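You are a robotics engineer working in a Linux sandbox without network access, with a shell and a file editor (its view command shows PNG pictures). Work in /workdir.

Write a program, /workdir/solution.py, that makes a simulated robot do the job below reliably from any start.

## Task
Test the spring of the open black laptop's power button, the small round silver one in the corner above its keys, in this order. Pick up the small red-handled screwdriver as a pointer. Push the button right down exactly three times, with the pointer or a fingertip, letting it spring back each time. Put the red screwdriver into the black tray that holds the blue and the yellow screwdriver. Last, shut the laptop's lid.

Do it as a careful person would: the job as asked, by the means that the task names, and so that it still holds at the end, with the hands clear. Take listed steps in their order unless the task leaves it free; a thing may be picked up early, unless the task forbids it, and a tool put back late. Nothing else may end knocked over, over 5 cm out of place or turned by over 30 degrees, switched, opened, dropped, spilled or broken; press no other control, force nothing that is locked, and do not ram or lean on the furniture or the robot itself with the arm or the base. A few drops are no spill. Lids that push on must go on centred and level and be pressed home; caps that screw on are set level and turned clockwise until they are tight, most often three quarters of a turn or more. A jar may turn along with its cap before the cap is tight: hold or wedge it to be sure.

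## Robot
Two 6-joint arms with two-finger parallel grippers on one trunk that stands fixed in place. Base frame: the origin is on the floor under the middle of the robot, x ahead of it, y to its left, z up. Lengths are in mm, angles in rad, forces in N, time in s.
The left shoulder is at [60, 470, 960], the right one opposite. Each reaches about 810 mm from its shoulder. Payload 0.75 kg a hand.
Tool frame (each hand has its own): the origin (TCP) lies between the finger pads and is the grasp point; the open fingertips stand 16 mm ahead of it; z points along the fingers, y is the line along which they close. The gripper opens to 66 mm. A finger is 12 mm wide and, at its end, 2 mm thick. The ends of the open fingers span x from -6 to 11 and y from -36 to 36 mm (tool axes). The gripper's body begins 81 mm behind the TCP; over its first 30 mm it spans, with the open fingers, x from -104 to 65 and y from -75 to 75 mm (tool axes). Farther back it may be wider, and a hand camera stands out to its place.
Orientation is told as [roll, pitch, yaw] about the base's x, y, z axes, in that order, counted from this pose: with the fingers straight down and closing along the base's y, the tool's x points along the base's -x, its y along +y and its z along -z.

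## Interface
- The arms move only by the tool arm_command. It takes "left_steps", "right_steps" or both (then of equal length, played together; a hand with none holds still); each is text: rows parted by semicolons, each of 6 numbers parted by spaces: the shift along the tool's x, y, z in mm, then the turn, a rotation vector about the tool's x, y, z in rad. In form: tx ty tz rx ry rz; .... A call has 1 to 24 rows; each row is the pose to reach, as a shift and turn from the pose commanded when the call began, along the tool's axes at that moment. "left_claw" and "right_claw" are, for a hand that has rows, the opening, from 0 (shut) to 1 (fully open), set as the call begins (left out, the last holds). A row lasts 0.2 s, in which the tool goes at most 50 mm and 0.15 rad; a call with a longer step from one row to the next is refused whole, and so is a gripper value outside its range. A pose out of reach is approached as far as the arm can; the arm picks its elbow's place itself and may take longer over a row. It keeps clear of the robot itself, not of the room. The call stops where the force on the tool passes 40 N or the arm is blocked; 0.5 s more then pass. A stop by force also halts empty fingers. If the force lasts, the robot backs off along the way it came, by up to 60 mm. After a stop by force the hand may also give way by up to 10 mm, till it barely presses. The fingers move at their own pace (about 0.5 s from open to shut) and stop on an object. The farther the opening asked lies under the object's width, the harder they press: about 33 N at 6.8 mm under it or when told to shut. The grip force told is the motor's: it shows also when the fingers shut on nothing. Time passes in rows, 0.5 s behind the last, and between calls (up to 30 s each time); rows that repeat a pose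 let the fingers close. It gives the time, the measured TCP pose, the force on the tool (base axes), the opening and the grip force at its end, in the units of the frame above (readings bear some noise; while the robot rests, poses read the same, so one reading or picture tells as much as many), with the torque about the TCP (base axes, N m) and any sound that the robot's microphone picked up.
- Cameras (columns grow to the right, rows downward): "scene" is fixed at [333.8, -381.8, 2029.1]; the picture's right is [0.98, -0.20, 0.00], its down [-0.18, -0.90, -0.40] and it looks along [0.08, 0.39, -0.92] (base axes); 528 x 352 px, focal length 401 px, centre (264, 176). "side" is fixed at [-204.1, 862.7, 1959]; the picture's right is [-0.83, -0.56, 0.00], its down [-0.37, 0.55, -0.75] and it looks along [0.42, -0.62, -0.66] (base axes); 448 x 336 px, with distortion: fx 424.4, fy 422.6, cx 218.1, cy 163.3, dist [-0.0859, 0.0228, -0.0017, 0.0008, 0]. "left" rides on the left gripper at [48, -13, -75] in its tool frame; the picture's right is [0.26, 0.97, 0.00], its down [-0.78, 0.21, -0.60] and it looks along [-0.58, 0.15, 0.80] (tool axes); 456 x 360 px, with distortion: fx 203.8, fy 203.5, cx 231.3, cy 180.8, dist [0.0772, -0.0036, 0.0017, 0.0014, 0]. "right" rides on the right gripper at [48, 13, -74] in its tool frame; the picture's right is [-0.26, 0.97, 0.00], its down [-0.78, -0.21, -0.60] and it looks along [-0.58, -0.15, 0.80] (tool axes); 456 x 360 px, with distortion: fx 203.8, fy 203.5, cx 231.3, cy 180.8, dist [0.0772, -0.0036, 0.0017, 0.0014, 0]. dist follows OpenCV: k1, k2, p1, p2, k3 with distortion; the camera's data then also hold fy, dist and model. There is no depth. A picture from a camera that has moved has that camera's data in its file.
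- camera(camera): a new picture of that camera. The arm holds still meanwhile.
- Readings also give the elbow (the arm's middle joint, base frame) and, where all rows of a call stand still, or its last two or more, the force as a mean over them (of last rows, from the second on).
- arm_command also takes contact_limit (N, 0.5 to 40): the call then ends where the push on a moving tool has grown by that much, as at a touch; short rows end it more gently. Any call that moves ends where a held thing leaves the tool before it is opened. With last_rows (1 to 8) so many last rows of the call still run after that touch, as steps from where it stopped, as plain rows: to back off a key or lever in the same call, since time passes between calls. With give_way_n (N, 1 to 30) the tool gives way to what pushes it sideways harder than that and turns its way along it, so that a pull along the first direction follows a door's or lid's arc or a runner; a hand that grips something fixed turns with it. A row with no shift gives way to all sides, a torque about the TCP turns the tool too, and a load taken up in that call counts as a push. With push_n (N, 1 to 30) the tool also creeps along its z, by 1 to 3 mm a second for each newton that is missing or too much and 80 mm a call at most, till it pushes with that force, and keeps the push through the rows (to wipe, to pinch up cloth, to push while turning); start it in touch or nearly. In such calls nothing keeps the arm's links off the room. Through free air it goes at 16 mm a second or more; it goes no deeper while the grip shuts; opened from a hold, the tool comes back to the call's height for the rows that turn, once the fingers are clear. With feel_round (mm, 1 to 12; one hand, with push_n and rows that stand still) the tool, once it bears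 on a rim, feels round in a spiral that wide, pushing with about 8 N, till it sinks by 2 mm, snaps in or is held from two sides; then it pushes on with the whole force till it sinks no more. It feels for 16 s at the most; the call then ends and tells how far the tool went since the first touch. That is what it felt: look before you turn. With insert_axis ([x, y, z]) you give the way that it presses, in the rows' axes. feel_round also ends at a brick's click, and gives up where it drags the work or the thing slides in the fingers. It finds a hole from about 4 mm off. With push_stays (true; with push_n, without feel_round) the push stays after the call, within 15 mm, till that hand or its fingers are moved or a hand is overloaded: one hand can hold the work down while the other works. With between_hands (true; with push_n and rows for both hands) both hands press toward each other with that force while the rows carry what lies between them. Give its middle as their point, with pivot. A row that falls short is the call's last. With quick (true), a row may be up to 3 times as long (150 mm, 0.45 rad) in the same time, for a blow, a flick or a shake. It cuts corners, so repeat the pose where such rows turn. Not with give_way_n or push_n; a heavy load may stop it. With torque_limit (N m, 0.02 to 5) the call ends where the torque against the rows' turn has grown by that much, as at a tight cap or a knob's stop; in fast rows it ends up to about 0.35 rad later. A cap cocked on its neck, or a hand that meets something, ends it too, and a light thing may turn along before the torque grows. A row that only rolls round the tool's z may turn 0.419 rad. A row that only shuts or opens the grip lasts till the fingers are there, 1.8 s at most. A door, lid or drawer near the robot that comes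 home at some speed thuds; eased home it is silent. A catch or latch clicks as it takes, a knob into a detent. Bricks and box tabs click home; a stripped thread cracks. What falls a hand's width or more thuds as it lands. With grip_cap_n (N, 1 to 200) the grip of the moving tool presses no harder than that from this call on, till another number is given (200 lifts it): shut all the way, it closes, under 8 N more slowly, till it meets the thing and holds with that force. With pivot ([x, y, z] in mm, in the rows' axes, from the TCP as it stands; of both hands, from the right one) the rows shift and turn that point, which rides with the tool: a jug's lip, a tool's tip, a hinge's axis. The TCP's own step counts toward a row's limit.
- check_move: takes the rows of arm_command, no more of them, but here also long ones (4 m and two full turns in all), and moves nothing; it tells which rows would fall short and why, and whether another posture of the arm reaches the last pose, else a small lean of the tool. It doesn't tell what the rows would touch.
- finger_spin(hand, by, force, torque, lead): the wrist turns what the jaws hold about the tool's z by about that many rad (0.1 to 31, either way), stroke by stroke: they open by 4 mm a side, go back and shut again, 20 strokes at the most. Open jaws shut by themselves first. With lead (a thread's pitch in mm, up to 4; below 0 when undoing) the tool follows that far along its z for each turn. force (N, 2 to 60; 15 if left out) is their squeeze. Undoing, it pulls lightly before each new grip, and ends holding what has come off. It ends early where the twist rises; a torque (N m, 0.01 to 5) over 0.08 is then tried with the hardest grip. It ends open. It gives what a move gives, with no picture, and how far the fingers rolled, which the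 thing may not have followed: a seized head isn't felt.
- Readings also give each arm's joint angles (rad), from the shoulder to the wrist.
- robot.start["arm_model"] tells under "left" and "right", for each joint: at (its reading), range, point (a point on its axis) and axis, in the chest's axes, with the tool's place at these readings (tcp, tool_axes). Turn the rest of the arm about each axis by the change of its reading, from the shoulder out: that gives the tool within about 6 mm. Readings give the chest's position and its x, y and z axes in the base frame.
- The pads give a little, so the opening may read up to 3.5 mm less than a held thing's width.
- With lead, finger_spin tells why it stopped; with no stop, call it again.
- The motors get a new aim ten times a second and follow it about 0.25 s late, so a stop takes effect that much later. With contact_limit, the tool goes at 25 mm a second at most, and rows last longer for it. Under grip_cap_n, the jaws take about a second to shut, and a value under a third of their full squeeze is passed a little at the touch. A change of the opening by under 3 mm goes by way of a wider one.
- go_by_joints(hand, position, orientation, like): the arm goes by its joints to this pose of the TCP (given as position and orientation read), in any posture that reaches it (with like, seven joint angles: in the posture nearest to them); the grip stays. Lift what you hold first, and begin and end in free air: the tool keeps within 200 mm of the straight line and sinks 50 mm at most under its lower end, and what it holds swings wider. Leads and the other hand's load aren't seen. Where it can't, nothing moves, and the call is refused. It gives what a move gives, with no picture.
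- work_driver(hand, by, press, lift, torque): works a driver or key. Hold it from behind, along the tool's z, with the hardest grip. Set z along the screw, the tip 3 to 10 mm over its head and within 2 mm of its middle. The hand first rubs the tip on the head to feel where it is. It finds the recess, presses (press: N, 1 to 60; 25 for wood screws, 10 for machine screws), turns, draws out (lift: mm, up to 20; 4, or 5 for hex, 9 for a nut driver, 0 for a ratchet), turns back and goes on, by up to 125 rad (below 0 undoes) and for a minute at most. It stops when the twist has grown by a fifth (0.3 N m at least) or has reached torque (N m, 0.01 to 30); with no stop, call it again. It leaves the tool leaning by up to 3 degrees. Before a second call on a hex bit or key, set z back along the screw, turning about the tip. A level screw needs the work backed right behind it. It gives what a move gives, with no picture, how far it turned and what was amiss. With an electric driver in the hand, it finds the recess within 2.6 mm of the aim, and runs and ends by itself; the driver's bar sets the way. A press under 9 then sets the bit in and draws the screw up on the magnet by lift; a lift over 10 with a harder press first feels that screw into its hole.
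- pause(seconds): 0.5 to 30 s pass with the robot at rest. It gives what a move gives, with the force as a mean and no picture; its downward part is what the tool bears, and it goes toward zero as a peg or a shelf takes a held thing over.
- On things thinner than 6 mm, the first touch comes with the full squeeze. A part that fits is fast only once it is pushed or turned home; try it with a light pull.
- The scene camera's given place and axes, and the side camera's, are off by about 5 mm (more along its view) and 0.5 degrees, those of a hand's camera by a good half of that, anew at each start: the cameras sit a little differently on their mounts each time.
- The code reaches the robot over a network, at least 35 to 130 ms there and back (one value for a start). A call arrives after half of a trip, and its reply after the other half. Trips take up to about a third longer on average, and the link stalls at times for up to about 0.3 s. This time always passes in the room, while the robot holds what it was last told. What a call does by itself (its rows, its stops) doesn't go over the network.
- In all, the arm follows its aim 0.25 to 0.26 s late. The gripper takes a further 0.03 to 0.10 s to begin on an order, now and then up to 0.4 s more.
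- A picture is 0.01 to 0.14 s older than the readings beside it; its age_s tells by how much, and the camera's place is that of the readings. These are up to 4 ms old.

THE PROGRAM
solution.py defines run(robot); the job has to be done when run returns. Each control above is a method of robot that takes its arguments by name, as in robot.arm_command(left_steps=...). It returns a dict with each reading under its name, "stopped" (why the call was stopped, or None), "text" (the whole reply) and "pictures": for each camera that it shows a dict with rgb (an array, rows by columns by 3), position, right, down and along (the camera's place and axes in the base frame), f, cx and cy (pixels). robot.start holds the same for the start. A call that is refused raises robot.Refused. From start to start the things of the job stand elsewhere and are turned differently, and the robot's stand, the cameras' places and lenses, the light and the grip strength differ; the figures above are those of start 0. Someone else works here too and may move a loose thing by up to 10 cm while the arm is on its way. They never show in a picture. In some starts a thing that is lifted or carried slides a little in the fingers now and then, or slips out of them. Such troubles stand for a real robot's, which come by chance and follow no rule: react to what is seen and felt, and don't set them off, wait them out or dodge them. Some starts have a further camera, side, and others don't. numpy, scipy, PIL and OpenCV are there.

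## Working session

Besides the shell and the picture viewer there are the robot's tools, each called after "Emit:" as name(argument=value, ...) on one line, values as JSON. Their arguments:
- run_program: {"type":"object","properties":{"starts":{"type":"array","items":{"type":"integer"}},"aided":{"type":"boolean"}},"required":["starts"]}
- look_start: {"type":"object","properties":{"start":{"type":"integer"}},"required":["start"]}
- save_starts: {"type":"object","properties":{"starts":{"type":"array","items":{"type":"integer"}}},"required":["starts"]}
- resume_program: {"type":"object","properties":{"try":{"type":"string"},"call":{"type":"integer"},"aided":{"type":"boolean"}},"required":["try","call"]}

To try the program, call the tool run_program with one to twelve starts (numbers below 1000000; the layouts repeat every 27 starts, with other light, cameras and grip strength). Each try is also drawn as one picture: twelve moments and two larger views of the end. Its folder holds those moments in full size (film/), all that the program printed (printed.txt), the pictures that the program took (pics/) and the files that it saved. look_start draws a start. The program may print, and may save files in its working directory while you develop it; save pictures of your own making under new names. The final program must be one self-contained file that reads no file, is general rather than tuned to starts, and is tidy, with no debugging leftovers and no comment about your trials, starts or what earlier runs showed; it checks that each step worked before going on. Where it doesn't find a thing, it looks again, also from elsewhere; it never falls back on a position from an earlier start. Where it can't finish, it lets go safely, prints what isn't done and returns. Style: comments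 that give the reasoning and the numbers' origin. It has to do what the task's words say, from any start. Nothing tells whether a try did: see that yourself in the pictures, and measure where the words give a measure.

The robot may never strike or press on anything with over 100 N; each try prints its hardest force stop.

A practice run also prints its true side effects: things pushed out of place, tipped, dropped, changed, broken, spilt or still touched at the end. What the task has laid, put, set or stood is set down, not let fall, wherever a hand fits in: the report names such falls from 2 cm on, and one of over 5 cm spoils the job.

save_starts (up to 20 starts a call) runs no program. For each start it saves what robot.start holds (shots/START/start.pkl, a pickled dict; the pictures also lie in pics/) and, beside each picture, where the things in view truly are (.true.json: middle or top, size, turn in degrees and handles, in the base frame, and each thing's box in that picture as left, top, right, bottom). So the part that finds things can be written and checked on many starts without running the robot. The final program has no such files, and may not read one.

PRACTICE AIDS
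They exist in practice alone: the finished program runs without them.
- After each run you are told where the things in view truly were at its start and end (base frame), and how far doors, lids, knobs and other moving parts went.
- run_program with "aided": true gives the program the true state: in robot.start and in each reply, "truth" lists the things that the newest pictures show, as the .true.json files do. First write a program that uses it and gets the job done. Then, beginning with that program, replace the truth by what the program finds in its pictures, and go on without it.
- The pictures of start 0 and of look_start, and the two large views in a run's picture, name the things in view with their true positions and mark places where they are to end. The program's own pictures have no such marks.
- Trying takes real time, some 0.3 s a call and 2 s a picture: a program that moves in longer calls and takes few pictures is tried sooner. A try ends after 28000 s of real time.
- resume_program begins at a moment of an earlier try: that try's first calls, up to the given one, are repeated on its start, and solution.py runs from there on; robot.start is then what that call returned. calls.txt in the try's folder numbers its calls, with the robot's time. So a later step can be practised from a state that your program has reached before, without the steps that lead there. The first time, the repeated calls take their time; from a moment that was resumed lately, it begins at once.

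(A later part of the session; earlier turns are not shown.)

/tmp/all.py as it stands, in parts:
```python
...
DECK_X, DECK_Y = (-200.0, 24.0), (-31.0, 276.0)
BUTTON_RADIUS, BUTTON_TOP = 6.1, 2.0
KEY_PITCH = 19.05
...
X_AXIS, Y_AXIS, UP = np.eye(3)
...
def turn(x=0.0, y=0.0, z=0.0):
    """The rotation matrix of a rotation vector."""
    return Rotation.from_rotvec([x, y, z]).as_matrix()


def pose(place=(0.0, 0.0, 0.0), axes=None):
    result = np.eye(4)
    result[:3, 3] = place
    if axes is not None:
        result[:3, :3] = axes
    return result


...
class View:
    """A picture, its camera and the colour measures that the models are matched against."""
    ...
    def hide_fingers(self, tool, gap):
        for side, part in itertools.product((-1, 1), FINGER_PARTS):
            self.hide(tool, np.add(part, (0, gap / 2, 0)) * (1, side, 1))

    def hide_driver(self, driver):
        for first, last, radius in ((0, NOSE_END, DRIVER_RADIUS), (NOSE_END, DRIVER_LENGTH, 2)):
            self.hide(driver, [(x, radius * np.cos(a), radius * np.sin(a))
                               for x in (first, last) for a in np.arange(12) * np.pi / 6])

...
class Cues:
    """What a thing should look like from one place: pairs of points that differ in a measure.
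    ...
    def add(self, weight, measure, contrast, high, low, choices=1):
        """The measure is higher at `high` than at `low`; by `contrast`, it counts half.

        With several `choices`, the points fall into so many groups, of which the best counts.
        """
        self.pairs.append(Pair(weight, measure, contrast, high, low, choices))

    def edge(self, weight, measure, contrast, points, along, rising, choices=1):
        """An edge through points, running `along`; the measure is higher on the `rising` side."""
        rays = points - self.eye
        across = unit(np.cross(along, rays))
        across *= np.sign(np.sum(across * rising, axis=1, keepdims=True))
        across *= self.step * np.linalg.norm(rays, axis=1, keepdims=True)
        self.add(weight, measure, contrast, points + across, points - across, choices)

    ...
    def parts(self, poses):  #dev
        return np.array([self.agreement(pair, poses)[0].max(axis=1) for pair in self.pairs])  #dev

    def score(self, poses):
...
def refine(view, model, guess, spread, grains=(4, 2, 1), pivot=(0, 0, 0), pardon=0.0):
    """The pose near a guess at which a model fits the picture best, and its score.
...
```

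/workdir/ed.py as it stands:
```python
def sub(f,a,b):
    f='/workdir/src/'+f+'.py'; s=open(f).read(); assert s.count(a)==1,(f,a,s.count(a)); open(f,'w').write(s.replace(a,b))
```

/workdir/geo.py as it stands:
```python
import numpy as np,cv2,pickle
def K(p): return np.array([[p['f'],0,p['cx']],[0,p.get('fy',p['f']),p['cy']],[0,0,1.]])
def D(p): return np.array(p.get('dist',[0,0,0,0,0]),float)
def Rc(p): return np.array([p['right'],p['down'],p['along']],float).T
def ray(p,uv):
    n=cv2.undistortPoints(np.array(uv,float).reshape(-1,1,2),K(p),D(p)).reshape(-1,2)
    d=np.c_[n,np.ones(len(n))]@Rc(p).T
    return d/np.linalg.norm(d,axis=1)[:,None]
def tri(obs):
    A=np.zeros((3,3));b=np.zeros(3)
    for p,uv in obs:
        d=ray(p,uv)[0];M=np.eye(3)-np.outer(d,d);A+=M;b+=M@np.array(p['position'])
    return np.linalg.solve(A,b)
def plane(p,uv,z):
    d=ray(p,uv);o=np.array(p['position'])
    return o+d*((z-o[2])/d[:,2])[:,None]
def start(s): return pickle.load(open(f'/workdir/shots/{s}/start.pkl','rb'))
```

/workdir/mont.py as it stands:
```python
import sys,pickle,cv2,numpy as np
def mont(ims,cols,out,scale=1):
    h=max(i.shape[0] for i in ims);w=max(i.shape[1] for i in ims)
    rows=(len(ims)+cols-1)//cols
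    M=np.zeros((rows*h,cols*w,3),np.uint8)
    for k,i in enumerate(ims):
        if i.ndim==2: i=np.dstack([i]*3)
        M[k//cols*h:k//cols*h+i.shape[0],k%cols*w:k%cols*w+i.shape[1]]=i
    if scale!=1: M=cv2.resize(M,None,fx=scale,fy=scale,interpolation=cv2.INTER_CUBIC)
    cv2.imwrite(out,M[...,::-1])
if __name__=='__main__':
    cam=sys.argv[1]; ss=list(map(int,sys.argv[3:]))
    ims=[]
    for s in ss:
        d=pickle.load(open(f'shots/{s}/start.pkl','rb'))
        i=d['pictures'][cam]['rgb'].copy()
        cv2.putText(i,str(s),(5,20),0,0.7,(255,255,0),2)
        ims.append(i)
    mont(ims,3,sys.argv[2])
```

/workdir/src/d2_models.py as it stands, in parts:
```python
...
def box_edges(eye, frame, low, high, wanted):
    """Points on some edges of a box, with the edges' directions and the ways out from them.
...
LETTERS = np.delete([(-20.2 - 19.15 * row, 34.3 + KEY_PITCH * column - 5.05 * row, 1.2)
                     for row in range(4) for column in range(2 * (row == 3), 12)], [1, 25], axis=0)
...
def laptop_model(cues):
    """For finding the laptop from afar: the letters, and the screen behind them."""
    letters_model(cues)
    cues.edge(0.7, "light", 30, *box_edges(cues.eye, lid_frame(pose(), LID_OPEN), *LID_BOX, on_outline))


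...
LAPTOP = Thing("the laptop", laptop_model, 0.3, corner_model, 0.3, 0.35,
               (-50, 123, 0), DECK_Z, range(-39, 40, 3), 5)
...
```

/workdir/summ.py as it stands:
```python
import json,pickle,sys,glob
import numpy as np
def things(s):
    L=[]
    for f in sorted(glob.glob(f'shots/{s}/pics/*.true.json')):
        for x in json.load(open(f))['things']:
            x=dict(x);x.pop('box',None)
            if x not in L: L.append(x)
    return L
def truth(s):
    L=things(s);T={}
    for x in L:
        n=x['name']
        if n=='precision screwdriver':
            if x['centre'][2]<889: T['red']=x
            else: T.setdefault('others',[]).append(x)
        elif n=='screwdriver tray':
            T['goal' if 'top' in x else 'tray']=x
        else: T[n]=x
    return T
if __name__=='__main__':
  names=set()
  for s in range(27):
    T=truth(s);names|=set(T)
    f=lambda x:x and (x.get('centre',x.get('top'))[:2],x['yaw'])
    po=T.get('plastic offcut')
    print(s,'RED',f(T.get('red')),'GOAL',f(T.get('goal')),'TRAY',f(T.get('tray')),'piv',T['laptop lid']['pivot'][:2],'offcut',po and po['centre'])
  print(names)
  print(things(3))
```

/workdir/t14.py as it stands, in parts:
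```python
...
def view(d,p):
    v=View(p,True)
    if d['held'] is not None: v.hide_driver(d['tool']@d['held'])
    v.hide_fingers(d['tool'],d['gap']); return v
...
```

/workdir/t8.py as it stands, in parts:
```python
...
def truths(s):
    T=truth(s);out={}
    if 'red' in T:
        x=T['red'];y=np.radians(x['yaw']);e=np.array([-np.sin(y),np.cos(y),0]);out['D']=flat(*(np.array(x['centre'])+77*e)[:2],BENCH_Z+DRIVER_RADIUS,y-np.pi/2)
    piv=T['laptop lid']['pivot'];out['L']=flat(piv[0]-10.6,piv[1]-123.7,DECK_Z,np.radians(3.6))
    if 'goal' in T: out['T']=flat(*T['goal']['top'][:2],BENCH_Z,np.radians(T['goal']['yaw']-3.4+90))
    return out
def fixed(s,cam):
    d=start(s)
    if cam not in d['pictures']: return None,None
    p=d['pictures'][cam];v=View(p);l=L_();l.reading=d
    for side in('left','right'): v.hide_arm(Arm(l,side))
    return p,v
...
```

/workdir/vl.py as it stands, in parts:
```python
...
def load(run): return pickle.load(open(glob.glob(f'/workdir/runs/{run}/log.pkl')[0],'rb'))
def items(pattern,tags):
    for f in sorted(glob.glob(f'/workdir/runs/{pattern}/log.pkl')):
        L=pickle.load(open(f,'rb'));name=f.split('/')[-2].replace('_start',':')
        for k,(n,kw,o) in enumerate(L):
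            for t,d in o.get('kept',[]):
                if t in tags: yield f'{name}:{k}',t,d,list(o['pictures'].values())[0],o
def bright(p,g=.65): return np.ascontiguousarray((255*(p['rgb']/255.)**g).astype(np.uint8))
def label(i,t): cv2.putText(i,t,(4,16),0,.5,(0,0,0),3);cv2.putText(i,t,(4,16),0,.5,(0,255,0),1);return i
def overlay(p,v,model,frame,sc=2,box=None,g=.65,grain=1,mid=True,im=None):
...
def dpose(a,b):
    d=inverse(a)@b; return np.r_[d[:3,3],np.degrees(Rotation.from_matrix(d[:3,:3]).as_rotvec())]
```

View /workdir/v/z.png

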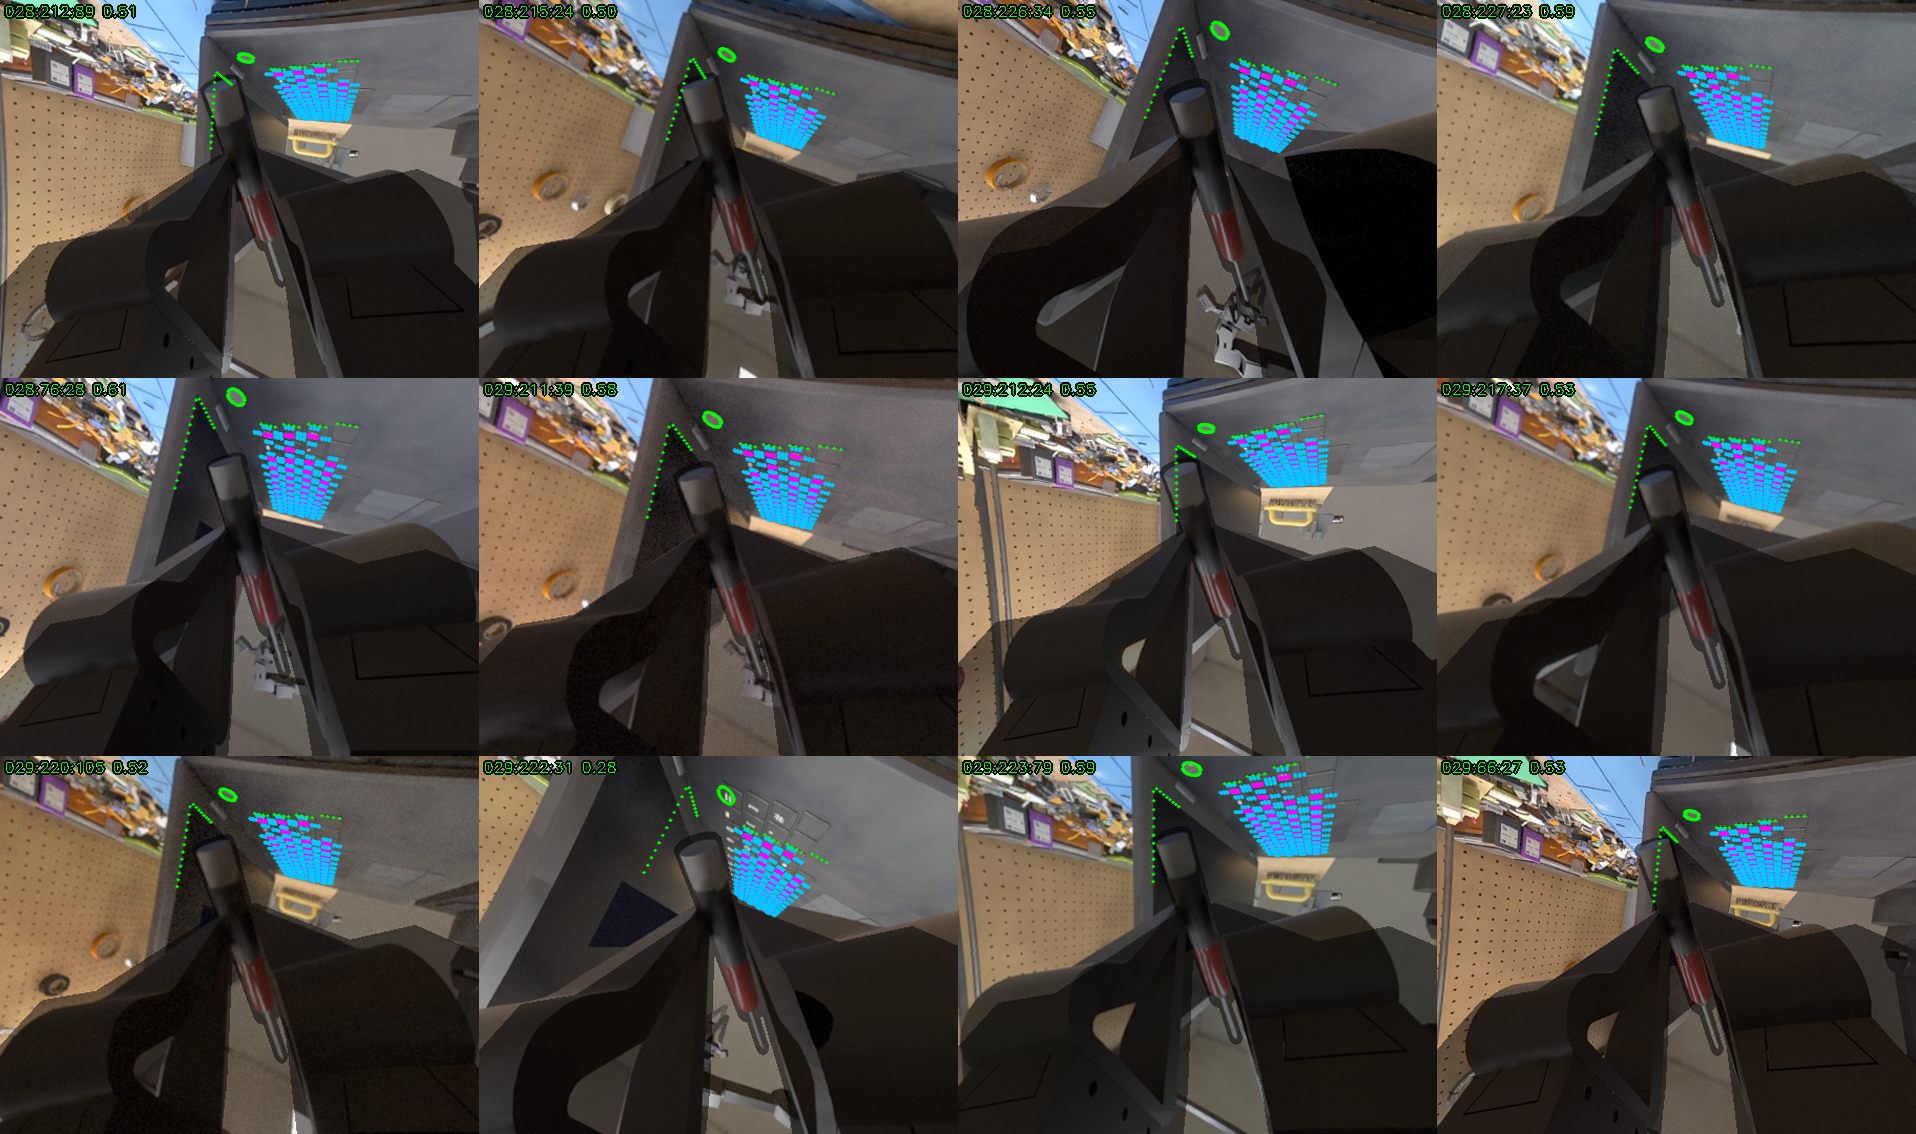

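```bash
cd /workdir && grep -vE "stroke|travel" runs/029_start219/notes.txt | cut -c1-150 | sed -n '/SETBACK/,$p' | head -50
```

```text
[27] SETBACK the red screwdriver has slipped out of the fingers False [ 555.2 -361.6 1025.6]
[30] sight the red screwdriver 0.68 1.51 fixed [ 648.6 -322.4  886.3] -68.14
[30]    grip True (35.00 -5 12 0 30.00 24.13)
[31] homing 100 t=59 at [ 629.9 -357.8  996.2] err [ 2.5 -1.5  1. ] ang 0.2 qerr [ -3  11 -22   0   7  -6] bias [ 1 -6 10 -2  0  2] F [-28.5, -5.5, -8
[32]    locate the red screwdriver 0.69 [ 650.8 -306.3  888.9] [  1.   -0.3 -68.8]
[32]    grip False (20 0 18 0 30.00 25.58)
[32]    off 20.85
[33] homing 100 t=62 at [ 625.9 -337.1  995.2] err [0.1 0.4 0. ] ang 0.6 qerr [-1  5 -6  6  3  5] bias [ 1 -8 13 -5 -2  2] F [28.1, 5.2, 5.9] gap 65.8
[34]    locate the red screwdriver 0.69 [ 648.8 -305.9  889.2] [ -0.1  -0.3 -68.7]
[34]    grip False (20 0 18 0 30.00 26.33)
[34]    off 2.34
[35] homing 30 t=64 at [ 643.6 -328.4  930.5] err [-0.4  0.8  1.2] ang 0.1 qerr [ 2  0 -5 -1  5  0] bias [ 1 -8 15 -4 -4  2] F [5.1, 0.3, 6.2] gap 30.
[36]    locate the red screwdriver 0.62 [ 645.5 -302.6  888.6] [ -0.7  -0.3 -68.5]
[36]    grip True (35.00 -5 12 12 30.00 26.90)
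[36]    off 13.27
[37] homing 30 t=66 at [ 648.5 -337.2  930.8] err [-0.6 -0.3  1. ] ang 0.5 qerr [  0   8 -18  -3  18   1] bias [  1 -11  22  -3 -11   2] F [-29.0, -7.
[38]    locate the red screwdriver 0.65 [ 646.7 -302.5  888.4] [ -0.4  -0.5 -68.9]
[38]    grip False (20 0 18 0 30.00 25.80)
[38]    off 15.70
[39] homing 30 t=68 at [ 641.5 -326.5  928.3] err [-0.4 -0.6 -0.5] ang 0.7 qerr [ 1 -1  6 -3 -6 11] bias [  1 -11  20  -2  -8  -3] F [28.5, 6.0, 1.5] 
[40]    locate the red screwdriver 0.62 [ 645.7 -302.5  888.3] [ -1.   -0.5 -68.7]
[40]    grip True (35.00 -5 12 12 30.00 26.83)
[40]    off 16.39
[41] homing 30 t=70 at [ 649.8 -339.9  931.5] err [ 0.7 -3.   1.8] ang 0.2 qerr [-5  3 -9  0  6 -3] bias [  1 -12  23  -2 -11  -2] F [-28.7, -7.4, -4.
[42]    locate the red screwdriver 0.65 [ 646.9 -303.1  888.1] [ -0.5  -0.5 -68.9]
[42]    grip False (20 0 18 0 30.00 25.45)
[42]    off 17.82
[43] homing 30 t=73 at [ 642.7 -326.2  925.6] err [ 0.7  0.2 -2.9] ang 0.4 qerr [ -2   5   2   6 -10  -2] bias [  2 -14  22  -4  -7  -1] F [28.2, 5.4,
[44]    locate the red screwdriver 0.60 [ 645.4 -302.2  888.9] [ -0.8  -0.4 -68.7]
[44]    grip True (35.00 -5 12 12 30.00 27.29)
[44]    off 15.08
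[45] homing 30 t=75 at [ 648.4 -337.1  931.7] err [-0.5 -0.6  1.5] ang 0.3 qerr [-1  1 -8  0  9  2] bias [  2 -14  25  -4 -10  -2] F [-28.8, -8.1, -3.
[46]    locate the red screwdriver 0.63 [ 646.9 -302.7  888.8] [ -0.3  -0.3 -68.9]
[46]    grip False (20 0 18 0 30.00 26.06)
[46]    off 15.24
[49] sight the red screwdriver 0.36 0.70 fixed [ 759.1 -285.3  886.3] 2.70
[49] look_at [ 663.2 -344.7  889.1] 330 75 0
[52] sight the red screwdriver 0.69 1.53 hand [ 660.  -311.4  886.3] -68.73
[52]    grip False (20 0 18 0 30.00 23.22)
[54] homing 100 t=93 at [ 635.6 -343.8  993.2] err [ 0.6 -1.2  0.4] ang 0.4 qerr [-3 -2  5  4 -9 -6] bias [ 2 -5  7 -6  0 -1] F [-25.8, -4.8, -8.1] ga
[55]    locate the red screwdriver 0.67 [ 649.5 -305.7  888. ] [ -0.5   0.4 -69. ]
[55]    grip False (20 0 18 0 30.00 24.87)
[55]    off 13.36
[56] homing 30 t=96 at [ 646.1 -328.7  929.7] err [1.5 0.3 1.8] ang 0.4 qerr [  1   8 -18  -9  10   7] bias [ 1 -8 14 -2 -4 -4] F [4.8, 0.9, 5.5] gap 
[57]    locate the red screwdriver 0.60 [ 645.7 -302.4  888.4] [ -0.4  -0.7 -68.7]
[57]    grip True (35.00 -5 12 12 30.00 26.80)
[57]    off 11.71
[58] homing 30 t=98 at [ 648.9 -336.5  930.3] err [-0.3  0.2  0.6] ang 0.5 qerr [ 1  2 -5 -2  4 -8] bias [ 1 -9 16 -2 -6 -1] F [-29.3, -7.1, -4.0] gap
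[59]    locate the red screwdriver 0.64 [ 646.8 -302.9  888.3] [ -0.5  -0.4 -68.8]
[59]    grip False (20 0 18 0 30.00 25.68)
```

```bash
cd /workdir && grep -hE "behind" runs/02[4589]*/notes.txt | cut -c1-190 | head -40; python - <<'E'
import glob,pickle,numpy as np,re
for f in sorted(glob.glob('/workdir/runs/029*/log.pkl')):
    L=pickle.load(open(f,'rb')); n=open(f.replace('log.pkl','notes.txt')).read()
    for m in re.findall(r'\[(\d+)\] behind',n):
        k=int(m); print(f.split('/')[-2],k,[ (L[j][0],L[j][2].get('left_force'),L[j][2].get('left_torque')) for j in range(k-3,k+1) if L[j][0]!='camera'])
E
```

```text
[75] behind t=170 at [ 489.9  185.1 1091.3] err [-0.2  0.8 -2.5] ang 0.7 qerr [-1  2  1 10 -5 -7] bias [ 1  1 -1 -9  3  2] F [-13.1, 4.6, -1.8] gap 0.0
[117] behind t=258 at [ 536.4  205.8 1092.5] err [-0.7  0.3 -1.3] ang 0.6 qerr [-2  2 -4 10  5 -7] bias [ 1  0 -1 -9  0  4] F [-16.9, 4.7, -3.6] gap 0.0
[79] behind t=180 at [ 500.3  176.  1092.7] err [-0.6  0.5 -1.1] ang 0.6 qerr [ 1  0 -4 12  3 -8] bias [  0   1   1 -10   1   3] F [-16.0, 6.5, -4.2] gap 0.0
[85] behind t=189 at [ 588.5  182.9 1090.7] err [ 0.3  0.5 -3.1] ang 0.8 qerr [ 0  0  4 12 -6 -7] bias [-1  0 -3 -9  2  2] F [-26.0, 6.2, -6.3] gap 0.0
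[77] behind t=168 at [ 532.5  247.6 1092.7] err [ 0.8  0.8 -1.1] ang 0.6 qerr [-1  2 -4 10 -1 -8] bias [ 1  2 -2 -9  2  3] F [-12.1, 3.6, -1.7] gap 0.0
[79] behind t=175 at [ 552.1  208.1 1093.8] err [-0.6  1.8 -0. ] ang 0.4 qerr [ 2 -4  5  1  1 -3] bias [-1  2 -2 -8  1  1] F [-19.9, 4.5, -3.1] gap 0.0
[75] behind t=171 at [ 538.7  185.9 1094.2] err [-0.7 -1.   0.4] ang 0.6 qerr [ -4  -1  -4  11  -3 -16] bias [ 2  3 -3 -7  3  3] F [-20.0, 6.0, -5.4] gap 0.0
[82] behind t=175 at [ 587.5  179.2 1091.1] err [ 0.1  0.9 -2.7] ang 1.0 qerr [ -1   4  -6  15   3 -13] bias [  1  -4   5 -12  -1   6] F [-25.1, 6.4, -6.1] gap 0.0
[73] behind t=170 at [ 546.9  180.5 1092.5] err [-0.6 -0.5 -1.3] ang 0.6 qerr [-1  0 -3 10  1 -9] bias [ 0  1  1 -9  1  5] F [-17.6, 5.8, -3.4] gap 0.0
[87] behind t=186 at [ 506.3  130.  1092.4] err [-1.3  0.4 -1.4] ang 0.5 qerr [-2 -5  7 11 -5 -3] bias [  2   2  -2 -11   3   3] F [-18.4, 8.2, -4.2] gap 0.0
[97] behind t=214 at [ 585.1  336.  1089.5] err [-0.1  1.5 -4.3] ang 0.5 qerr [ 3  4  5  5 -1  3] bias [-2 -2 -3 -4  1  0] F [25.6, 4.0, 3.2] gap 0.0
[69] behind t=158 at [ 528.1  231.3 1092.4] err [-0.7  0.1 -1.4] ang 0.6 qerr [ 0 -4  6  9 -6 -5] bias [ 0  4 -5 -8  1  5] F [-20.7, 3.4, -3.9] gap 0.0
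[83] behind t=190 at [ 535.9  158.4 1093.3] err [ 1.6  0.5 -0.5] ang 0.6 qerr [ 0  4 -4 10 -5 -6] bias [ 0 -1  0 -5  4  1] F [3.6, 0.6, 4.3] gap 0.0
[90] behind t=201 at [ 578.5  232.5 1093.7] err [-0.2 -0.4 -0.1] ang 0.5 qerr [ -2   1  -8   8   3 -11] bias [ 1  0  2 -3 -1  5] F [-23.7, 3.9, -5.8] gap 0.0
[96] behind t=236 at [ 549.1  288.3 1092.8] err [ 0.4  0.6 -1. ] ang 0.6 qerr [ 0  1 -3  7 -2 -7] bias [-1  0  3 -7  0  5] F [-19.5, 1.2, -4.5] gap 0.0
[75] behind t=188 at [ 589.4  179.7 1089.4] err [-0.1  1.2 -4.4] ang 0.9 qerr [ 0  3  1 13  4 -5] bias [  0   0  -3 -10   0   3] F [-24.9, 6.7, -6.7] gap 0.0
[85] behind t=199 at [ 588.   352.1 1091.8] err [-0.4  0.7 -2. ] ang 0.7 qerr [ 0  5 -2  4  3 -9] bias [ 1 -2  2 -5  0  4] F [29.7, 5.0, 4.6] gap 0.0
[99] behind t=207 at [ 495.2  231.1 1091.7] err [-1.5  0.5 -2.1] ang 0.5 qerr [-3 -3  7  7 -6 -3] bias [ 1  4 -6 -8  1  2] F [-16.9, 4.4, -3.9] gap 0.0
[74] behind t=169 at [ 576.6  332.8 1096.5] err [-0.8 -0.   2.7] ang 0.5 qerr [ -2   1 -14  10   6 -14] bias [ 0  1  2 -6 -1  6] F [-7.9, 0.5, -6.9] gap 0.0
[73] behind t=172 at [ 477.5  153.8 1094. ] err [-0.8 -0.5  0.2] ang 0.6 qerr [ -2   0  -4  10  -1 -14] bias [  0   2  -2 -10   1   6] F [-14.7, 7.3, -4.3] gap 0.0
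[65] behind t=150 at [ 583.3  224.4 1092.1] err [-0.6  0.6 -1.7] ang 0.5 qerr [ 0  0  1  7  1 -4] bias [ 0  0  2 -8  1  3] F [-22.5, 3.6, -5.3] gap 0.0
[73] behind t=159 at [ 584.4  210.9 1091.9] err [-0.6  0.3 -1.9] ang 0.6 qerr [-1 -1  7  6 -3 -5] bias [ 0 -2 -1 -5  1  5] F [-23.8, 5.6, -7.0] gap 0.0
[139] behind t=357 at [ 530.3  268.8 1094.9] err [0.2 0.1 1.1] ang 0.2 qerr [ 0 -2 -2  2 -3 -2] bias [ -2   4  -7 -11   1   6] F [-18.1, 2.4, -4.1] gap 0.0
[69] behind t=154 at [ 487.1  241.2 1092.7] err [-1.   0.9 -1.1] ang 0.5 qerr [ 1 -4  3  8 -2 -7] bias [-1  4 -4 -6  2  0] F [-14.6, 2.7, -3.4] gap 0.0
[81] behind t=184 at [ 585.8  334.1 1091.8] err [ 0.6  1.2 -2. ] ang 0.7 qerr [  2  10 -13   7   6 -11] bias [-1  0  0 -7  0  4] F [25.2, 3.2, 3.8] gap 0.0
[68] behind t=145 at [ 579.2  207.6 1093.1] err [ 1.7 -0.4 -0.7] ang 0.6 qerr [ -2   6 -13  12  -2 -13] bias [  1  -4   9 -11   0   7] F [9.0, -0.2, 5.6] gap 0.0
[74] behind t=165 at [ 480.3  202.5 1092.3] err [-1.5  1.5 -1.5] ang 0.6 qerr [ 1 -4  5 11 -4 -2] bias [ 0  3 -6 -9  3  1] F [-15.2, 4.1, -3.3] gap 0.0
[83] behind t=165 at [ 486.7  202.2 1090.6] err [-1.5  0.6 -3.2] ang 0.5 qerr [ 0  0  6 10  0 -1] bias [ 1  1 -2 -7  3  0] F [-15.9, 5.6, -4.0] gap 0.0
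[81] behind t=162 at [ 528.4  270.6 1094. ] err [-0.5  0.2  0.2] ang 0.2 qerr [ 1  2 -1  4  3  1] bias [-1  1 -4 -8  0  2] F [-18.5, 3.0, -3.4] gap 0.0
[85] behind t=180 at [ 541.2  151.2 1092.6] err [ 7.6 13.6 -1.2] ang 1.6 qerr [26  1 -5 18  5  5] bias [-11   1   0 -16  -3   2] F [-16.4, 15.0, -2.6] gap 0.0
[110] behind t=250 at [ 533.2  137.2 1090.1] err [-0.4 -0.4 -3.7] ang 0.4 qerr [-2  6  3  3  0  1] bias [ -1   5  -4 -16   0   3] F [-18.4, 7.3, -3.6] gap 0.0
[136] behind t=324 at [ 534.2  137.1 1088.7] err [ 0.6 -0.5 -5.1] ang 0.6 qerr [-2  6  5  5 -7 -1] bias [  0   5  -2 -15   0   4] F [-17.4, 8.2, -3.5] gap 0.0
[163] behind t=291 at [ 575.2  225.2 1093.2] err [-0.6  0.1 -0.6] ang 0.4 qerr [ 0 -1  2  3  0 -6] bias [ 0  0 -3 -3 -1  4] F [-23.3, 3.9, -5.2] gap 0.0
[132] behind t=261 at [ 475.4  219.1 1094.2] err [-0.5  0.8  0.4] ang 0.2 qerr [ 1 -1  0  4  2  0] bias [  2   2  -4 -13   3   5] F [-13.1, 3.7, -2.3] gap 0.0
[70] behind t=144 at [ 496.   232.3 1092.5] err [-0.8  1.8 -1.3] ang 0.5 qerr [ 2 -1  1  9  1 -3] bias [ 0  3 -4 -7  2  3] F [-17.5, 3.9, -3.9] gap 0.0
029_start211 83 [('arm_command', [-2.3, 0.6, 3.2], [0.15, 0.28, -0.24]), ('arm_command', [-0.9, -0.1, 3.4], [0.06, 0.19, -0.31]), ('arm_command', [-15.9, 5.6, -4.0], [0.12, 0.1, -0.36])]
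029_start212 81 [('arm_command', [21.4, 3.4, 2.2], [0.09, 0.17, -0.38]), ('arm_command', [-18.5, 3.0, -3.4], [0.09, 0.12, -0.4])]
029_start217 85 [('arm_command', [19.5, -2.4, 0.6], [0.16, -0.12, 0.45]), ('arm_command', [-16.4, 15.0, -2.6], [-0.2, 0.26, -1.02])]
029_start217 110 [('arm_command', [-14.3, 3.0, -3.6], [0.18, 0.31, -0.28]), ('arm_command', [-16.1, 4.4, -2.9], [0.11, 0.24, -0.39]), ('arm_command', [-18.4, 7.3, -3.6], [-0.1, 0.21, -0.45])]
029_start217 136 [('arm_command', [-12.3, 2.1, -4.5], [0.13, 0.3, -0.31]), ('arm_command', [-16.0, 3.9, -1.9], [0.13, 0.2, -0.41]), ('arm_command', [-17.4, 8.2, -3.5], [-0.05, 0.25, -0.45])]
029_start220 163 [('arm_command', [-13.6, -1.8, -6.9], [0.12, 0.24, -0.17]), ('arm_command', [-20.9, 0.3, -5.2], [0.13, 0.13, -0.33]), ('arm_command', [-23.3, 3.9, -5.2], [-0.09, 0.11, -0.34])]
029_start223 132 [('arm_command', [-13.2, 2.3, -3.3], [0.1, 0.15, -0.47]), ('arm_command', [-13.1, 3.7, -2.3], [0.14, 0.19, -0.43])]
029_start66 70 [('arm_command', [1.6, -0.1, 7.3], [0.12, 0.28, -0.2]), ('arm_command', [-16.7, -0.4, -3.3], [0.09, 0.15, -0.38]), ('arm_command', [-17.5, 3.9, -3.9], [0.14, 0.16, -0.36])]
```

```bash
cd /workdir && export OMP_NUM_THREADS=1 OPENBLAS_NUM_THREADS=1 && cp -r src /tmp/src_029 && python - <<'E'
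from ed import sub
sub('d2_models','''

def letters_model(cues):
    """White letters on black keys."""
    marks = LETTERS
    if cues.step * np.linalg.norm(cues.eye) < 1.5:
        # Where a letter covers many pixels it takes several probes; near ones count double.
        near = np.vstack([LETTERS, LETTERS[LETTERS[:, 1] < 100]])
        marks = np.vstack([near + (x, y, 0) for x in (-2.7, 0, 2.7) for y in (-1, 1)])
    for axis in (X_AXIS, Y_AXIS):
        between = axis * KEY_PITCH / 2
        cues.add(1, "light", 40, np.vstack([marks, marks]), np.vstack([marks + between, marks - between]))
''','''
# A keyboard shifted by whole keys looks much the same.
KEY_SHIFTS = [(-19.15 * row, KEY_PITCH * column - 5.05 * row, 0) for row in (-1, 0, 1) for column in range(-3, 4)]


def letters_model(cues):
    """White letters on black keys."""
    marks = LETTERS
    if cues.step * np.linalg.norm(cues.eye) < 1.5:
        # Where a letter covers many pixels it takes several probes; near ones count double.
        near = np.vstack([LETTERS, LETTERS[LETTERS[:, 1] < 100]])
        marks = np.vstack([near + (x, y, 0) for x in (-2.7, 0, 2.7) for y in (-1, 1)])
    for axis in (X_AXIS, Y_AXIS):
        between = axis * KEY_PITCH / 2
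        cues.add(1, "light", 40, np.vstack([marks, marks]), np.vstack([marks + between, marks - between]))
''')
E
cat > t29.py <<'E'
# per-cue separation of the true laptop fit from its lattice shifts, fixed cameras
from t8 import *
FIRST=[LETTERS[np.isclose(LETTERS[:,0],x)][0] for x in np.unique(LETTERS[:,0])]
LAST=[LETTERS[np.isclose(LETTERS[:,0],x)][-1] for x in np.unique(LETTERS[:,0])]
def ext(cues):
    laptop_model(cues)
    ends=np.array(FIRST+LAST); out=np.repeat([-Y_AXIS,Y_AXIS],4,axis=0)*KEY_PITCH
    cues.add(1,'light',40,ends,ends+out)
    a=np.arange(8)*np.pi/4
    cues.add(1,'light',30,np.tile([0,0,2.],(8,1)),11*np.c_[np.cos(a),np.sin(a),0*a])
    cues.edge(1,'light',30,*box_edges(cues.eye,pose(),(DECK_X[0],DECK_Y[0],-25),(DECK_X[1],DECK_Y[1],0),lambda o,f:f==1 and o[1]!=0))
res=[]
for s in list(range(40))+list(range(200,240)):
    for cam in('scene','side'):
        p,v=fixed(s,cam)
        if p is None: continue
        g=truths(s)['L']
        # the truth-consistent lattice position is chosen by the sum of all cues among those near the truth
        f,sc=refine(v,ext,g,(9,9,1.5,.5,.5,1.5),(2,1),LAPTOP.middle)
        F=np.array([f@pose(d) for d in KEY_SHIFTS]); P=Cues(v,ext,f,1).parts(F)
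        res.append((s,cam,g,f,P))
pickle.dump(res,open('v/t29.pkl','wb'))
E
time python t29.py; python - <<'E'
import pickle,numpy as np
from vl import *
res=pickle.load(open('v/t29.pkl','rb'))
for w in ([1,1,.7,0,0,0],[1,1,.7,.5,0,0],[1,1,.7,0,.3,0],[1,1,.7,.5,.3,0],[1,1,.7,.5,.3,.5],[1,1,.7,1,.5,0]):
    w=np.array(w);m=[]
    for s,cam,g,f,P in res:
        S=w@P/w.sum(); k=np.argmax(np.array([1,1,.7,.5,.3,.5])@P); m.append((S[k]-np.delete(S,k).max(),S[k],s,cam,k))
    m.sort(); print(w,[(round(float(a),3),round(float(b),2),s,c[:2],int(k)) for a,b,s,c,k in m[:6]],'median',np.median([x[0] for x in m]).round(3),'lowest',np.sort([x[1] for x in m])[:6])
for cam in('scene','side'):
    E=np.array([dpose(g,f@pose(KEY_SHIFTS[np.argmax(np.array([1,1,.7,.5,.3,.5])@P)])) for s,c,g,f,P in res if c==cam]); print(cam,E.mean(0),E.std(0),np.abs(E).max(0))
E
```

```text
[1.  1.  0.7 0.  0.  0. ] [(-0.005, 0.2, 218, 'si', 3), (0.006, 0.37, 207, 'si', 10), (0.011, 0.1, 200, 'si', 10), (0.016, 0.42, 14, 'sc', 10), (0.016, 0.37, 212, 'sc', 10), (0.019, 0.46, 27, 'sc', 10)] median 0.074 lowest [0.06 0.07 0.1  0.1  0.15 0.16]
[1.  1.  0.7 0.5 0.  0. ] [(0.008, 0.19, 218, 'si', 3), (0.014, 0.05, 0, 'si', 10), (0.019, 0.16, 31, 'si', 10), (0.021, 0.39, 207, 'si', 10), (0.027, 0.06, 20, 'si', 10), (0.033, 0.36, 202, 'si', 10)] median 0.111 lowest [0.05 0.06 0.12 0.13 0.16 0.17]
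[1.  1.  0.7 0.  0.3 0. ] [(-0.005, 0.18, 218, 'si', 3), (0.013, 0.06, 0, 'si', 10), (0.028, 0.09, 20, 'si', 10), (0.029, 0.15, 200, 'si', 10), (0.03, 0.17, 31, 'si', 10), (0.033, 0.26, 231, 'si', 10)] median 0.136 lowest [0.06 0.09 0.15 0.15 0.17 0.18]
[1.  1.  0.7 0.5 0.3 0. ] [(0.007, 0.18, 218, 'si', 3), (0.012, 0.05, 0, 'si', 10), (0.019, 0.16, 31, 'si', 10), (0.045, 0.08, 20, 'si', 10), (0.047, 0.17, 200, 'si', 10), (0.061, 0.27, 224, 'si', 10)] median 0.162 lowest [0.05 0.08 0.16 0.16 0.17 0.18]
[1.  1.  0.7 0.5 0.3 0.5] [(0.008, 0.15, 31, 'si', 10), (0.008, 0.18, 218, 'si', 3), (0.037, 0.07, 0, 'si', 10), (0.057, 0.25, 231, 'si', 10), (0.059, 0.17, 200, 'si', 10), (0.061, 0.09, 20, 'si', 10)] median 0.16 lowest [0.07 0.09 0.15 0.16 0.17 0.18]
[1.  1.  0.7 1.  0.5 0. ] [(0.003, 0.04, 0, 'si', 10), (0.007, 0.17, 218, 'si', 3), (0.012, 0.16, 31, 'si', 10), (0.051, 0.08, 20, 'si', 10), (0.06, 0.2, 200, 'si', 10), (0.061, 0.29, 224, 'si', 10)] median 0.188 lowest [0.04 0.08 0.16 0.17 0.19 0.2 ]
scene [ 1.16  0.16  0.14 -0.02 -0.02  0.02] [6.73 7.52 0.47 0.12 0.37 0.38] [17.65 20.92  1.83  0.58  1.29  1.21]
side [ 0.78  2.18  0.03 -0.01 -0.14  0.04] [6.33 5.44 0.43 0.16 0.21 0.44] [15.77 15.8   1.21  0.44  0.88  2.69]
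real	0m41.897s
user	0m40.025s
sys	0m3.281s
```

```bash
cd /workdir && export OMP_NUM_THREADS=1 OPENBLAS_NUM_THREADS=1 && python - <<'E'
from ed import sub
sub('d2_models','''# A keyboard shifted by whole keys looks much the same.
KEY_SHIFTS = [(-19.15 * row, KEY_PITCH * column - 5.05 * row, 0) for row in (-1, 0, 1) for column in range(-3, 4)]


def letters_model(cues):
    """White letters on black keys."""
    marks = LETTERS
    if cues.step * np.linalg.norm(cues.eye) < 1.5:
        # Where a letter covers many pixels it takes several probes; near ones count double.
        near = np.vstack([LETTERS, LETTERS[LETTERS[:, 1] < 100]])
        marks = np.vstack([near + (x, y, 0) for x in (-2.7, 0, 2.7) for y in (-1, 1)])
    for axis in (X_AXIS, Y_AXIS):
        between = axis * KEY_PITCH / 2
        cues.add(1, "light", 40, np.vstack([marks, marks]), np.vstack([marks + between, marks - between]))
''','''# Shifted by whole keys, the keyboard looks much the same.
KEY_SHIFTS = [ROW_STEP * row + KEY_STEP * column for row in (-1, 0, 1) for column in range(-3, 4) if row or column]


def letters_model(cues):
    """White letters on black keys, and none beyond the rows' ends."""
    marks, probes = LETTERS, np.zeros((1, 3))
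    if cues.step * np.linalg.norm(cues.eye) < 1.5:
        # Where a letter covers many pixels it takes several probes; near ones count double.
        marks = np.vstack([LETTERS, LETTERS[LETTERS[:, 1] < 100]])
        probes = np.array([(x, y, 0) for x in (-2.7, 0, 2.7) for y in (-1, 1)])

    def lighter(weight, letters, offsets):
        cues.add(weight, "light", 40, *(np.vstack([spots + probe for probe in probes])
                                        for spots in (letters, letters + offsets)))

    for axis in (X_AXIS, Y_AXIS):
        lighter(1, np.vstack([marks, marks]), np.repeat([axis, -axis], len(marks), axis=0) * KEY_PITCH / 2)
    lighter(0.5, ROW_ENDS, np.repeat([-KEY_STEP, KEY_STEP], 4, axis=0))
''')
sub('d2_models','''LETTERS = np.delete([(-20.2 - 19.15 * row, 34.3 + KEY_PITCH * column - 5.05 * row, 1.2)
                     for row in range(4) for column in range(2 * (row == 3), 12)], [1, 25], axis=0)
''','''ROW_STEP, KEY_STEP = np.array([-19.15, -5.05, 0]), KEY_PITCH * Y_AXIS
ROWS = [[(-20.2, 34.3, 1.2) + ROW_STEP * row + KEY_STEP * column for column in range(2 * (row == 3), 12)]
        for row in range(4)]
LETTERS = np.delete(np.vstack(ROWS), [1, 25], axis=0)
ROW_ENDS = np.array([row[end] for end in (0, -1) for row in ROWS])
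''')
sub('d2_models','''    """For finding the laptop from afar: the letters, and the screen behind them."""
    letters_model(cues)
''','''    """For finding the laptop from afar: the letters, the button and the screen behind them."""
    letters_model(cues)
    ring = [11 * turn(z=angle)[:, 0] for angle in np.arange(8) * np.pi / 4]
    cues.add(0.3, "light", 30, np.tile(BUTTON_TOP * UP, (8, 1)), np.array(ring))
''')
sub('d2_models','''# middle, height, yaws, step: the point that is searched for, and the search's lattice.
Thing = namedtuple("Thing", "name model enough detail plain pardon middle height yaws step")''','''# middle, height, yaws, step: the point that is searched for, and the search's lattice.
# repeats: shifts by which a fit may be mistaken.
Thing = namedtuple("Thing", "name model enough detail plain pardon middle height yaws step repeats")''')
sub('d2_models','range(0, 360, 12), 6.25)','range(0, 360, 12), 6.25, ())')
sub('d2_models','range(-90, 90, 10), 10)','range(-90, 90, 10), 10, ())')
sub('d2_models','range(-39, 40, 3), 5)','range(-39, 40, 3), 5, KEY_SHIFTS)')
sub('d_view','''def search(view, thing, guess, reach=150):''','''def rivalled(view, model, fit, repeats, pardon=0.0):
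    """A fit, or one of its repeats if that fits better."""
    if not repeats:
        return fit
    frames = fit[0] @ np.array([pose(shift) for shift in repeats])
    rivals = frames[np.argsort(-Cues(view, model, fit[0], 2, pardon).score(frames))[:2]]
    tilt = 1.5 if view.on_hand else 0.4
    fits = [refine(view, model, rival, (3, 3, 2 * tilt, tilt, tilt, 1.5), (2, 1), pardon=pardon) for rival in rivals]
    return max([fit] + fits, key=lambda fit: fit[1])


def search(view, thing, guess, reach=150):''')
sub('d_view','''    return max(fits, key=lambda fit: fit[1], default=(guess, 0))''','''    return rivalled(view, thing.model, max(fits, key=lambda fit: fit[1], default=(guess, 0)), thing.repeats)''')
E
cat > t30.py <<'E'
# close views of the laptop: score of the logged fit with the new model, and of its best rival
from vl import *
res=[]
for name,t,d,p,o in items(sys.argv[1],['locate']):
    if d['thing']!='the laptop': continue
    v=View(p,True); v.hide_driver(d['tool']@d['held']); v.hide_fingers(d['tool'],d['gap'])
    f=d['found']; c=Cues(v,corner_model,f,1,.35); s=c.score(f[None])[0]
    r=rivalled(v,corner_model,(f,0),KEY_SHIFTS,.35)
    res.append((name,d['score'],s,r[1],d['spread'],c.parts(f[None])[:,0],Cues(v,corner_model,r[0],1,.35).parts(r[0][None])[:,0],dpose(f,r[0])))
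pickle.dump(res,open('v/t30.pkl','wb'))
res.sort(key=lambda r:r[2]-r[3])
for r in res[:10]: print(r[0],'old %.2f new %.2f rival %.2f spread %.0f'%r[1:5],r[5],r[6],r[7][:2])
print(len(res),'lowest',np.sort([r[2] for r in res])[:10],'rival max',np.sort([r[3] for r in res])[-10:])
print('mean parts',np.mean([r[5] for r in res],0),np.mean([r[6] for r in res],0))
E
time python t30.py '02[589]*'
```

```text
029:222:42 old 0.27 new 0.26 rival 0.38 spread 12 [ 0.35  0.29  0.12  0.41  0.02  0.36 -0.08  0.24] [0.54 0.49 0.43 0.   0.   0.64 0.51 0.17] [ 16.74 -35.11]
029:222:37 old 0.28 new 0.26 rival 0.37 spread 12 [ 0.34  0.29  0.11  0.43  0.02  0.38 -0.05  0.23] [0.53 0.48 0.41 0.   0.   0.61 0.49 0.24] [ 16.99 -34.67]
029:222:31 old 0.28 new 0.26 rival 0.36 spread 12 [ 0.35  0.29  0.11  0.42  0.02  0.36 -0.06  0.24] [0.52 0.46 0.42 0.   0.   0.61 0.44 0.17] [ 17.13 -33.91]
029:222:47 old 0.29 new 0.28 rival 0.37 spread 12 [ 0.36  0.3   0.12  0.45  0.02  0.43 -0.03  0.18] [0.51 0.47 0.39 0.   0.   0.63 0.51 0.24] [ 19.68 -41.57]
029:211:50 old 0.47 new 0.45 rival 0.45 spread 3 [0.52 0.31 0.24 0.54 0.29 0.57 0.47 0.42] [0.52 0.3  0.28 0.54 0.29 0.57 0.46 0.42] [-0.28 -0.45]
025:58:61 old 0.53 new 0.51 rival 0.51 spread 3 [0.55 0.37 0.28 0.63 0.26 0.58 0.58 0.6 ] [0.54 0.36 0.31 0.64 0.26 0.59 0.56 0.6 ] [-0.38 -0.55]
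025:58:58 old 0.51 new 0.49 rival 0.49 spread 3 [0.54 0.35 0.27 0.6  0.26 0.59 0.59 0.56] [0.53 0.34 0.29 0.6  0.26 0.59 0.57 0.56] [-0.29 -0.51]
029:212:32 old 0.49 new 0.47 rival 0.47 spread 3 [0.52 0.36 0.27 0.58 0.24 0.58 0.46 0.44] [0.51 0.35 0.3  0.58 0.24 0.58 0.44 0.44] [-0.44 -0.69]
029:223:90 old 0.50 new 0.48 rival 0.48 spread 3 [0.54 0.37 0.25 0.59 0.32 0.57 0.41 0.49] [0.53 0.36 0.28 0.59 0.32 0.57 0.4  0.49] [-0.28 -0.4 ]
029:211:46 old 0.45 new 0.43 rival 0.43 spread 3 [0.5  0.28 0.28 0.54 0.24 0.56 0.41 0.4 ] [0.49 0.27 0.29 0.54 0.24 0.56 0.4  0.42] [-0.3  -0.48]
174 lowest [0.26 0.26 0.26 0.28 0.29 0.33 0.34 0.34 0.36 0.39] rival max [0.53 0.54 0.54 0.55 0.56 0.56 0.57 0.57 0.58 0.59]
mean parts [0.45 0.33 0.26 0.69 0.33 0.54 0.56 0.51] [0.36 0.25 0.17 0.49 0.15 0.34 0.39 0.25]
real	3m52.056s
user	3m53.128s
sys	0m36.574s
```

```bash
cd /workdir && export OMP_NUM_THREADS=1 OPENBLAS_NUM_THREADS=1 && python - <<'E'
import pickle,numpy as np
np.set_printoptions(precision=2,suppress=True,linewidth=200)
res=pickle.load(open('v/t30.pkl','rb'))
far=[r for r in res if np.linalg.norm(r[7][:2])>6 and '222' not in r[0]]
far.sort(key=lambda r:r[2]-r[3])
for r in far[:8]: print(r[0],'old %.2f new %.2f rival %.2f spread %.0f'%r[1:5],r[5],r[6],r[7][:2])
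print(len(far),'rival max',np.sort([r[3] for r in far])[-12:])
for r in sorted(res,key=lambda r:r[2])[4:12]: print(r[0],'old %.2f new %.2f rival %.2f spread %.0f'%r[1:5],r[5])
E
```

```text
029:217:41 old 0.51 new 0.50 rival 0.46 spread 7 [0.21 0.2  0.29 0.77 0.38 0.58 0.67 0.62] [0.18 0.18 0.24 0.76 0.35 0.45 0.63 0.5 ] [3.28 5.99]
028:226:46 old 0.36 new 0.33 rival 0.23 spread 3 [ 0.   -0.   -0.04  0.66  0.3   0.11  0.55  0.61] [ 0.01  0.01  0.08  0.45 -0.16  0.02  0.76  0.03] [21.44 25.32]
028:226:49 old 0.37 new 0.34 rival 0.22 spread 3 [-0.    0.01 -0.07  0.67  0.31  0.22  0.61  0.63] [ 0.02  0.01  0.08  0.43 -0.15  0.05  0.75  0.02] [20.99 26.89]
028:226:52 old 0.38 new 0.34 rival 0.21 spread 3 [ 0.01  0.01 -0.05  0.68  0.29  0.22  0.59  0.62] [ 0.01  0.    0.07  0.42 -0.14  0.06  0.78 -0.01] [22.04 27.91]
028:226:44 old 0.32 new 0.29 rival 0.12 spread 3 [ 0.02  0.01 -0.04  0.53  0.25  0.04  0.48  0.65] [0.01 0.01 0.03 0.33 0.03 0.04 0.06 0.  ] [-17.26  14.38]
025:68:27 old 0.46 new 0.45 rival 0.26 spread 12 [0.29 0.28 0.29 0.8  0.42 0.26 0.37 0.  ] [0.12 0.12 0.1  0.64 0.06 0.06 0.03 0.27] [-13.69  44.31]
028:209:26 old 0.49 new 0.47 rival 0.28 spread 12 [0.43 0.28 0.24 0.75 0.37 0.34 0.45 0.47] [ 0.24  0.16 -0.    0.49  0.19 -0.04  0.87 -0.19] [ -3.61 -28.57]
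028:215:24 old 0.50 new 0.48 rival 0.28 spread 12 [0.46 0.28 0.23 0.76 0.37 0.38 0.45 0.43] [ 0.29  0.17  0.03  0.44  0.18 -0.01  0.86 -0.2 ] [ -3.84 -31.32]
93 rival max [0.27 0.27 0.27 0.27 0.28 0.28 0.28 0.28 0.28 0.29 0.3  0.46]
028:226:44 old 0.32 new 0.29 rival 0.12 spread 3 [ 0.02  0.01 -0.04  0.53  0.25  0.04  0.48  0.65]
028:226:46 old 0.36 new 0.33 rival 0.23 spread 3 [ 0.   -0.   -0.04  0.66  0.3   0.11  0.55  0.61]
028:226:49 old 0.37 new 0.34 rival 0.22 spread 3 [-0.    0.01 -0.07  0.67  0.31  0.22  0.61  0.63]
028:226:52 old 0.38 new 0.34 rival 0.21 spread 3 [ 0.01  0.01 -0.05  0.68  0.29  0.22  0.59  0.62]
028:226:42 old 0.39 new 0.36 rival 0.35 spread 3 [ 0.05  0.02 -0.02  0.73  0.21  0.23  0.59  0.56]
028:226:40 old 0.41 new 0.39 rival 0.14 spread 5 [0.02 0.03 0.09 0.76 0.28 0.4  0.72 0.57]
029:217:45 old 0.44 new 0.42 rival 0.19 spread 3 [0.04 0.04 0.16 0.7  0.32 0.45 0.61 0.62]
025:62:41 old 0.44 new 0.42 rival 0.41 spread 3 [0.5  0.31 0.22 0.54 0.18 0.53 0.42 0.34]
```

```bash
cd /workdir && export OMP_NUM_THREADS=1 OPENBLAS_NUM_THREADS=1 && cat > t31.py <<'E'
from vl import *
ims=[]
want=sys.argv[1:]
for name,t,d,p,o in items('0[23]*',['locate']):
    if name not in want: continue
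    v=View(p,True); v.hide_driver(d['tool']@d['held']); v.hide_fingers(d['tool'],d['gap'])
    ims.append(label(overlay(p,v,corner_model,d['found'],2,box=(100,0,420,220),g=.5),f"{name} {d['score']:.2f}"))
    ims.append(cv2.resize(bright(p,.5),None,fx=2,fy=2,interpolation=cv2.INTER_CUBIC)[0:440,200:840])
mont(ims,2,'v/z.png')
E
python t31.py 028:226:44 029:217:45 028:215:37
```

```text
(no output)
```

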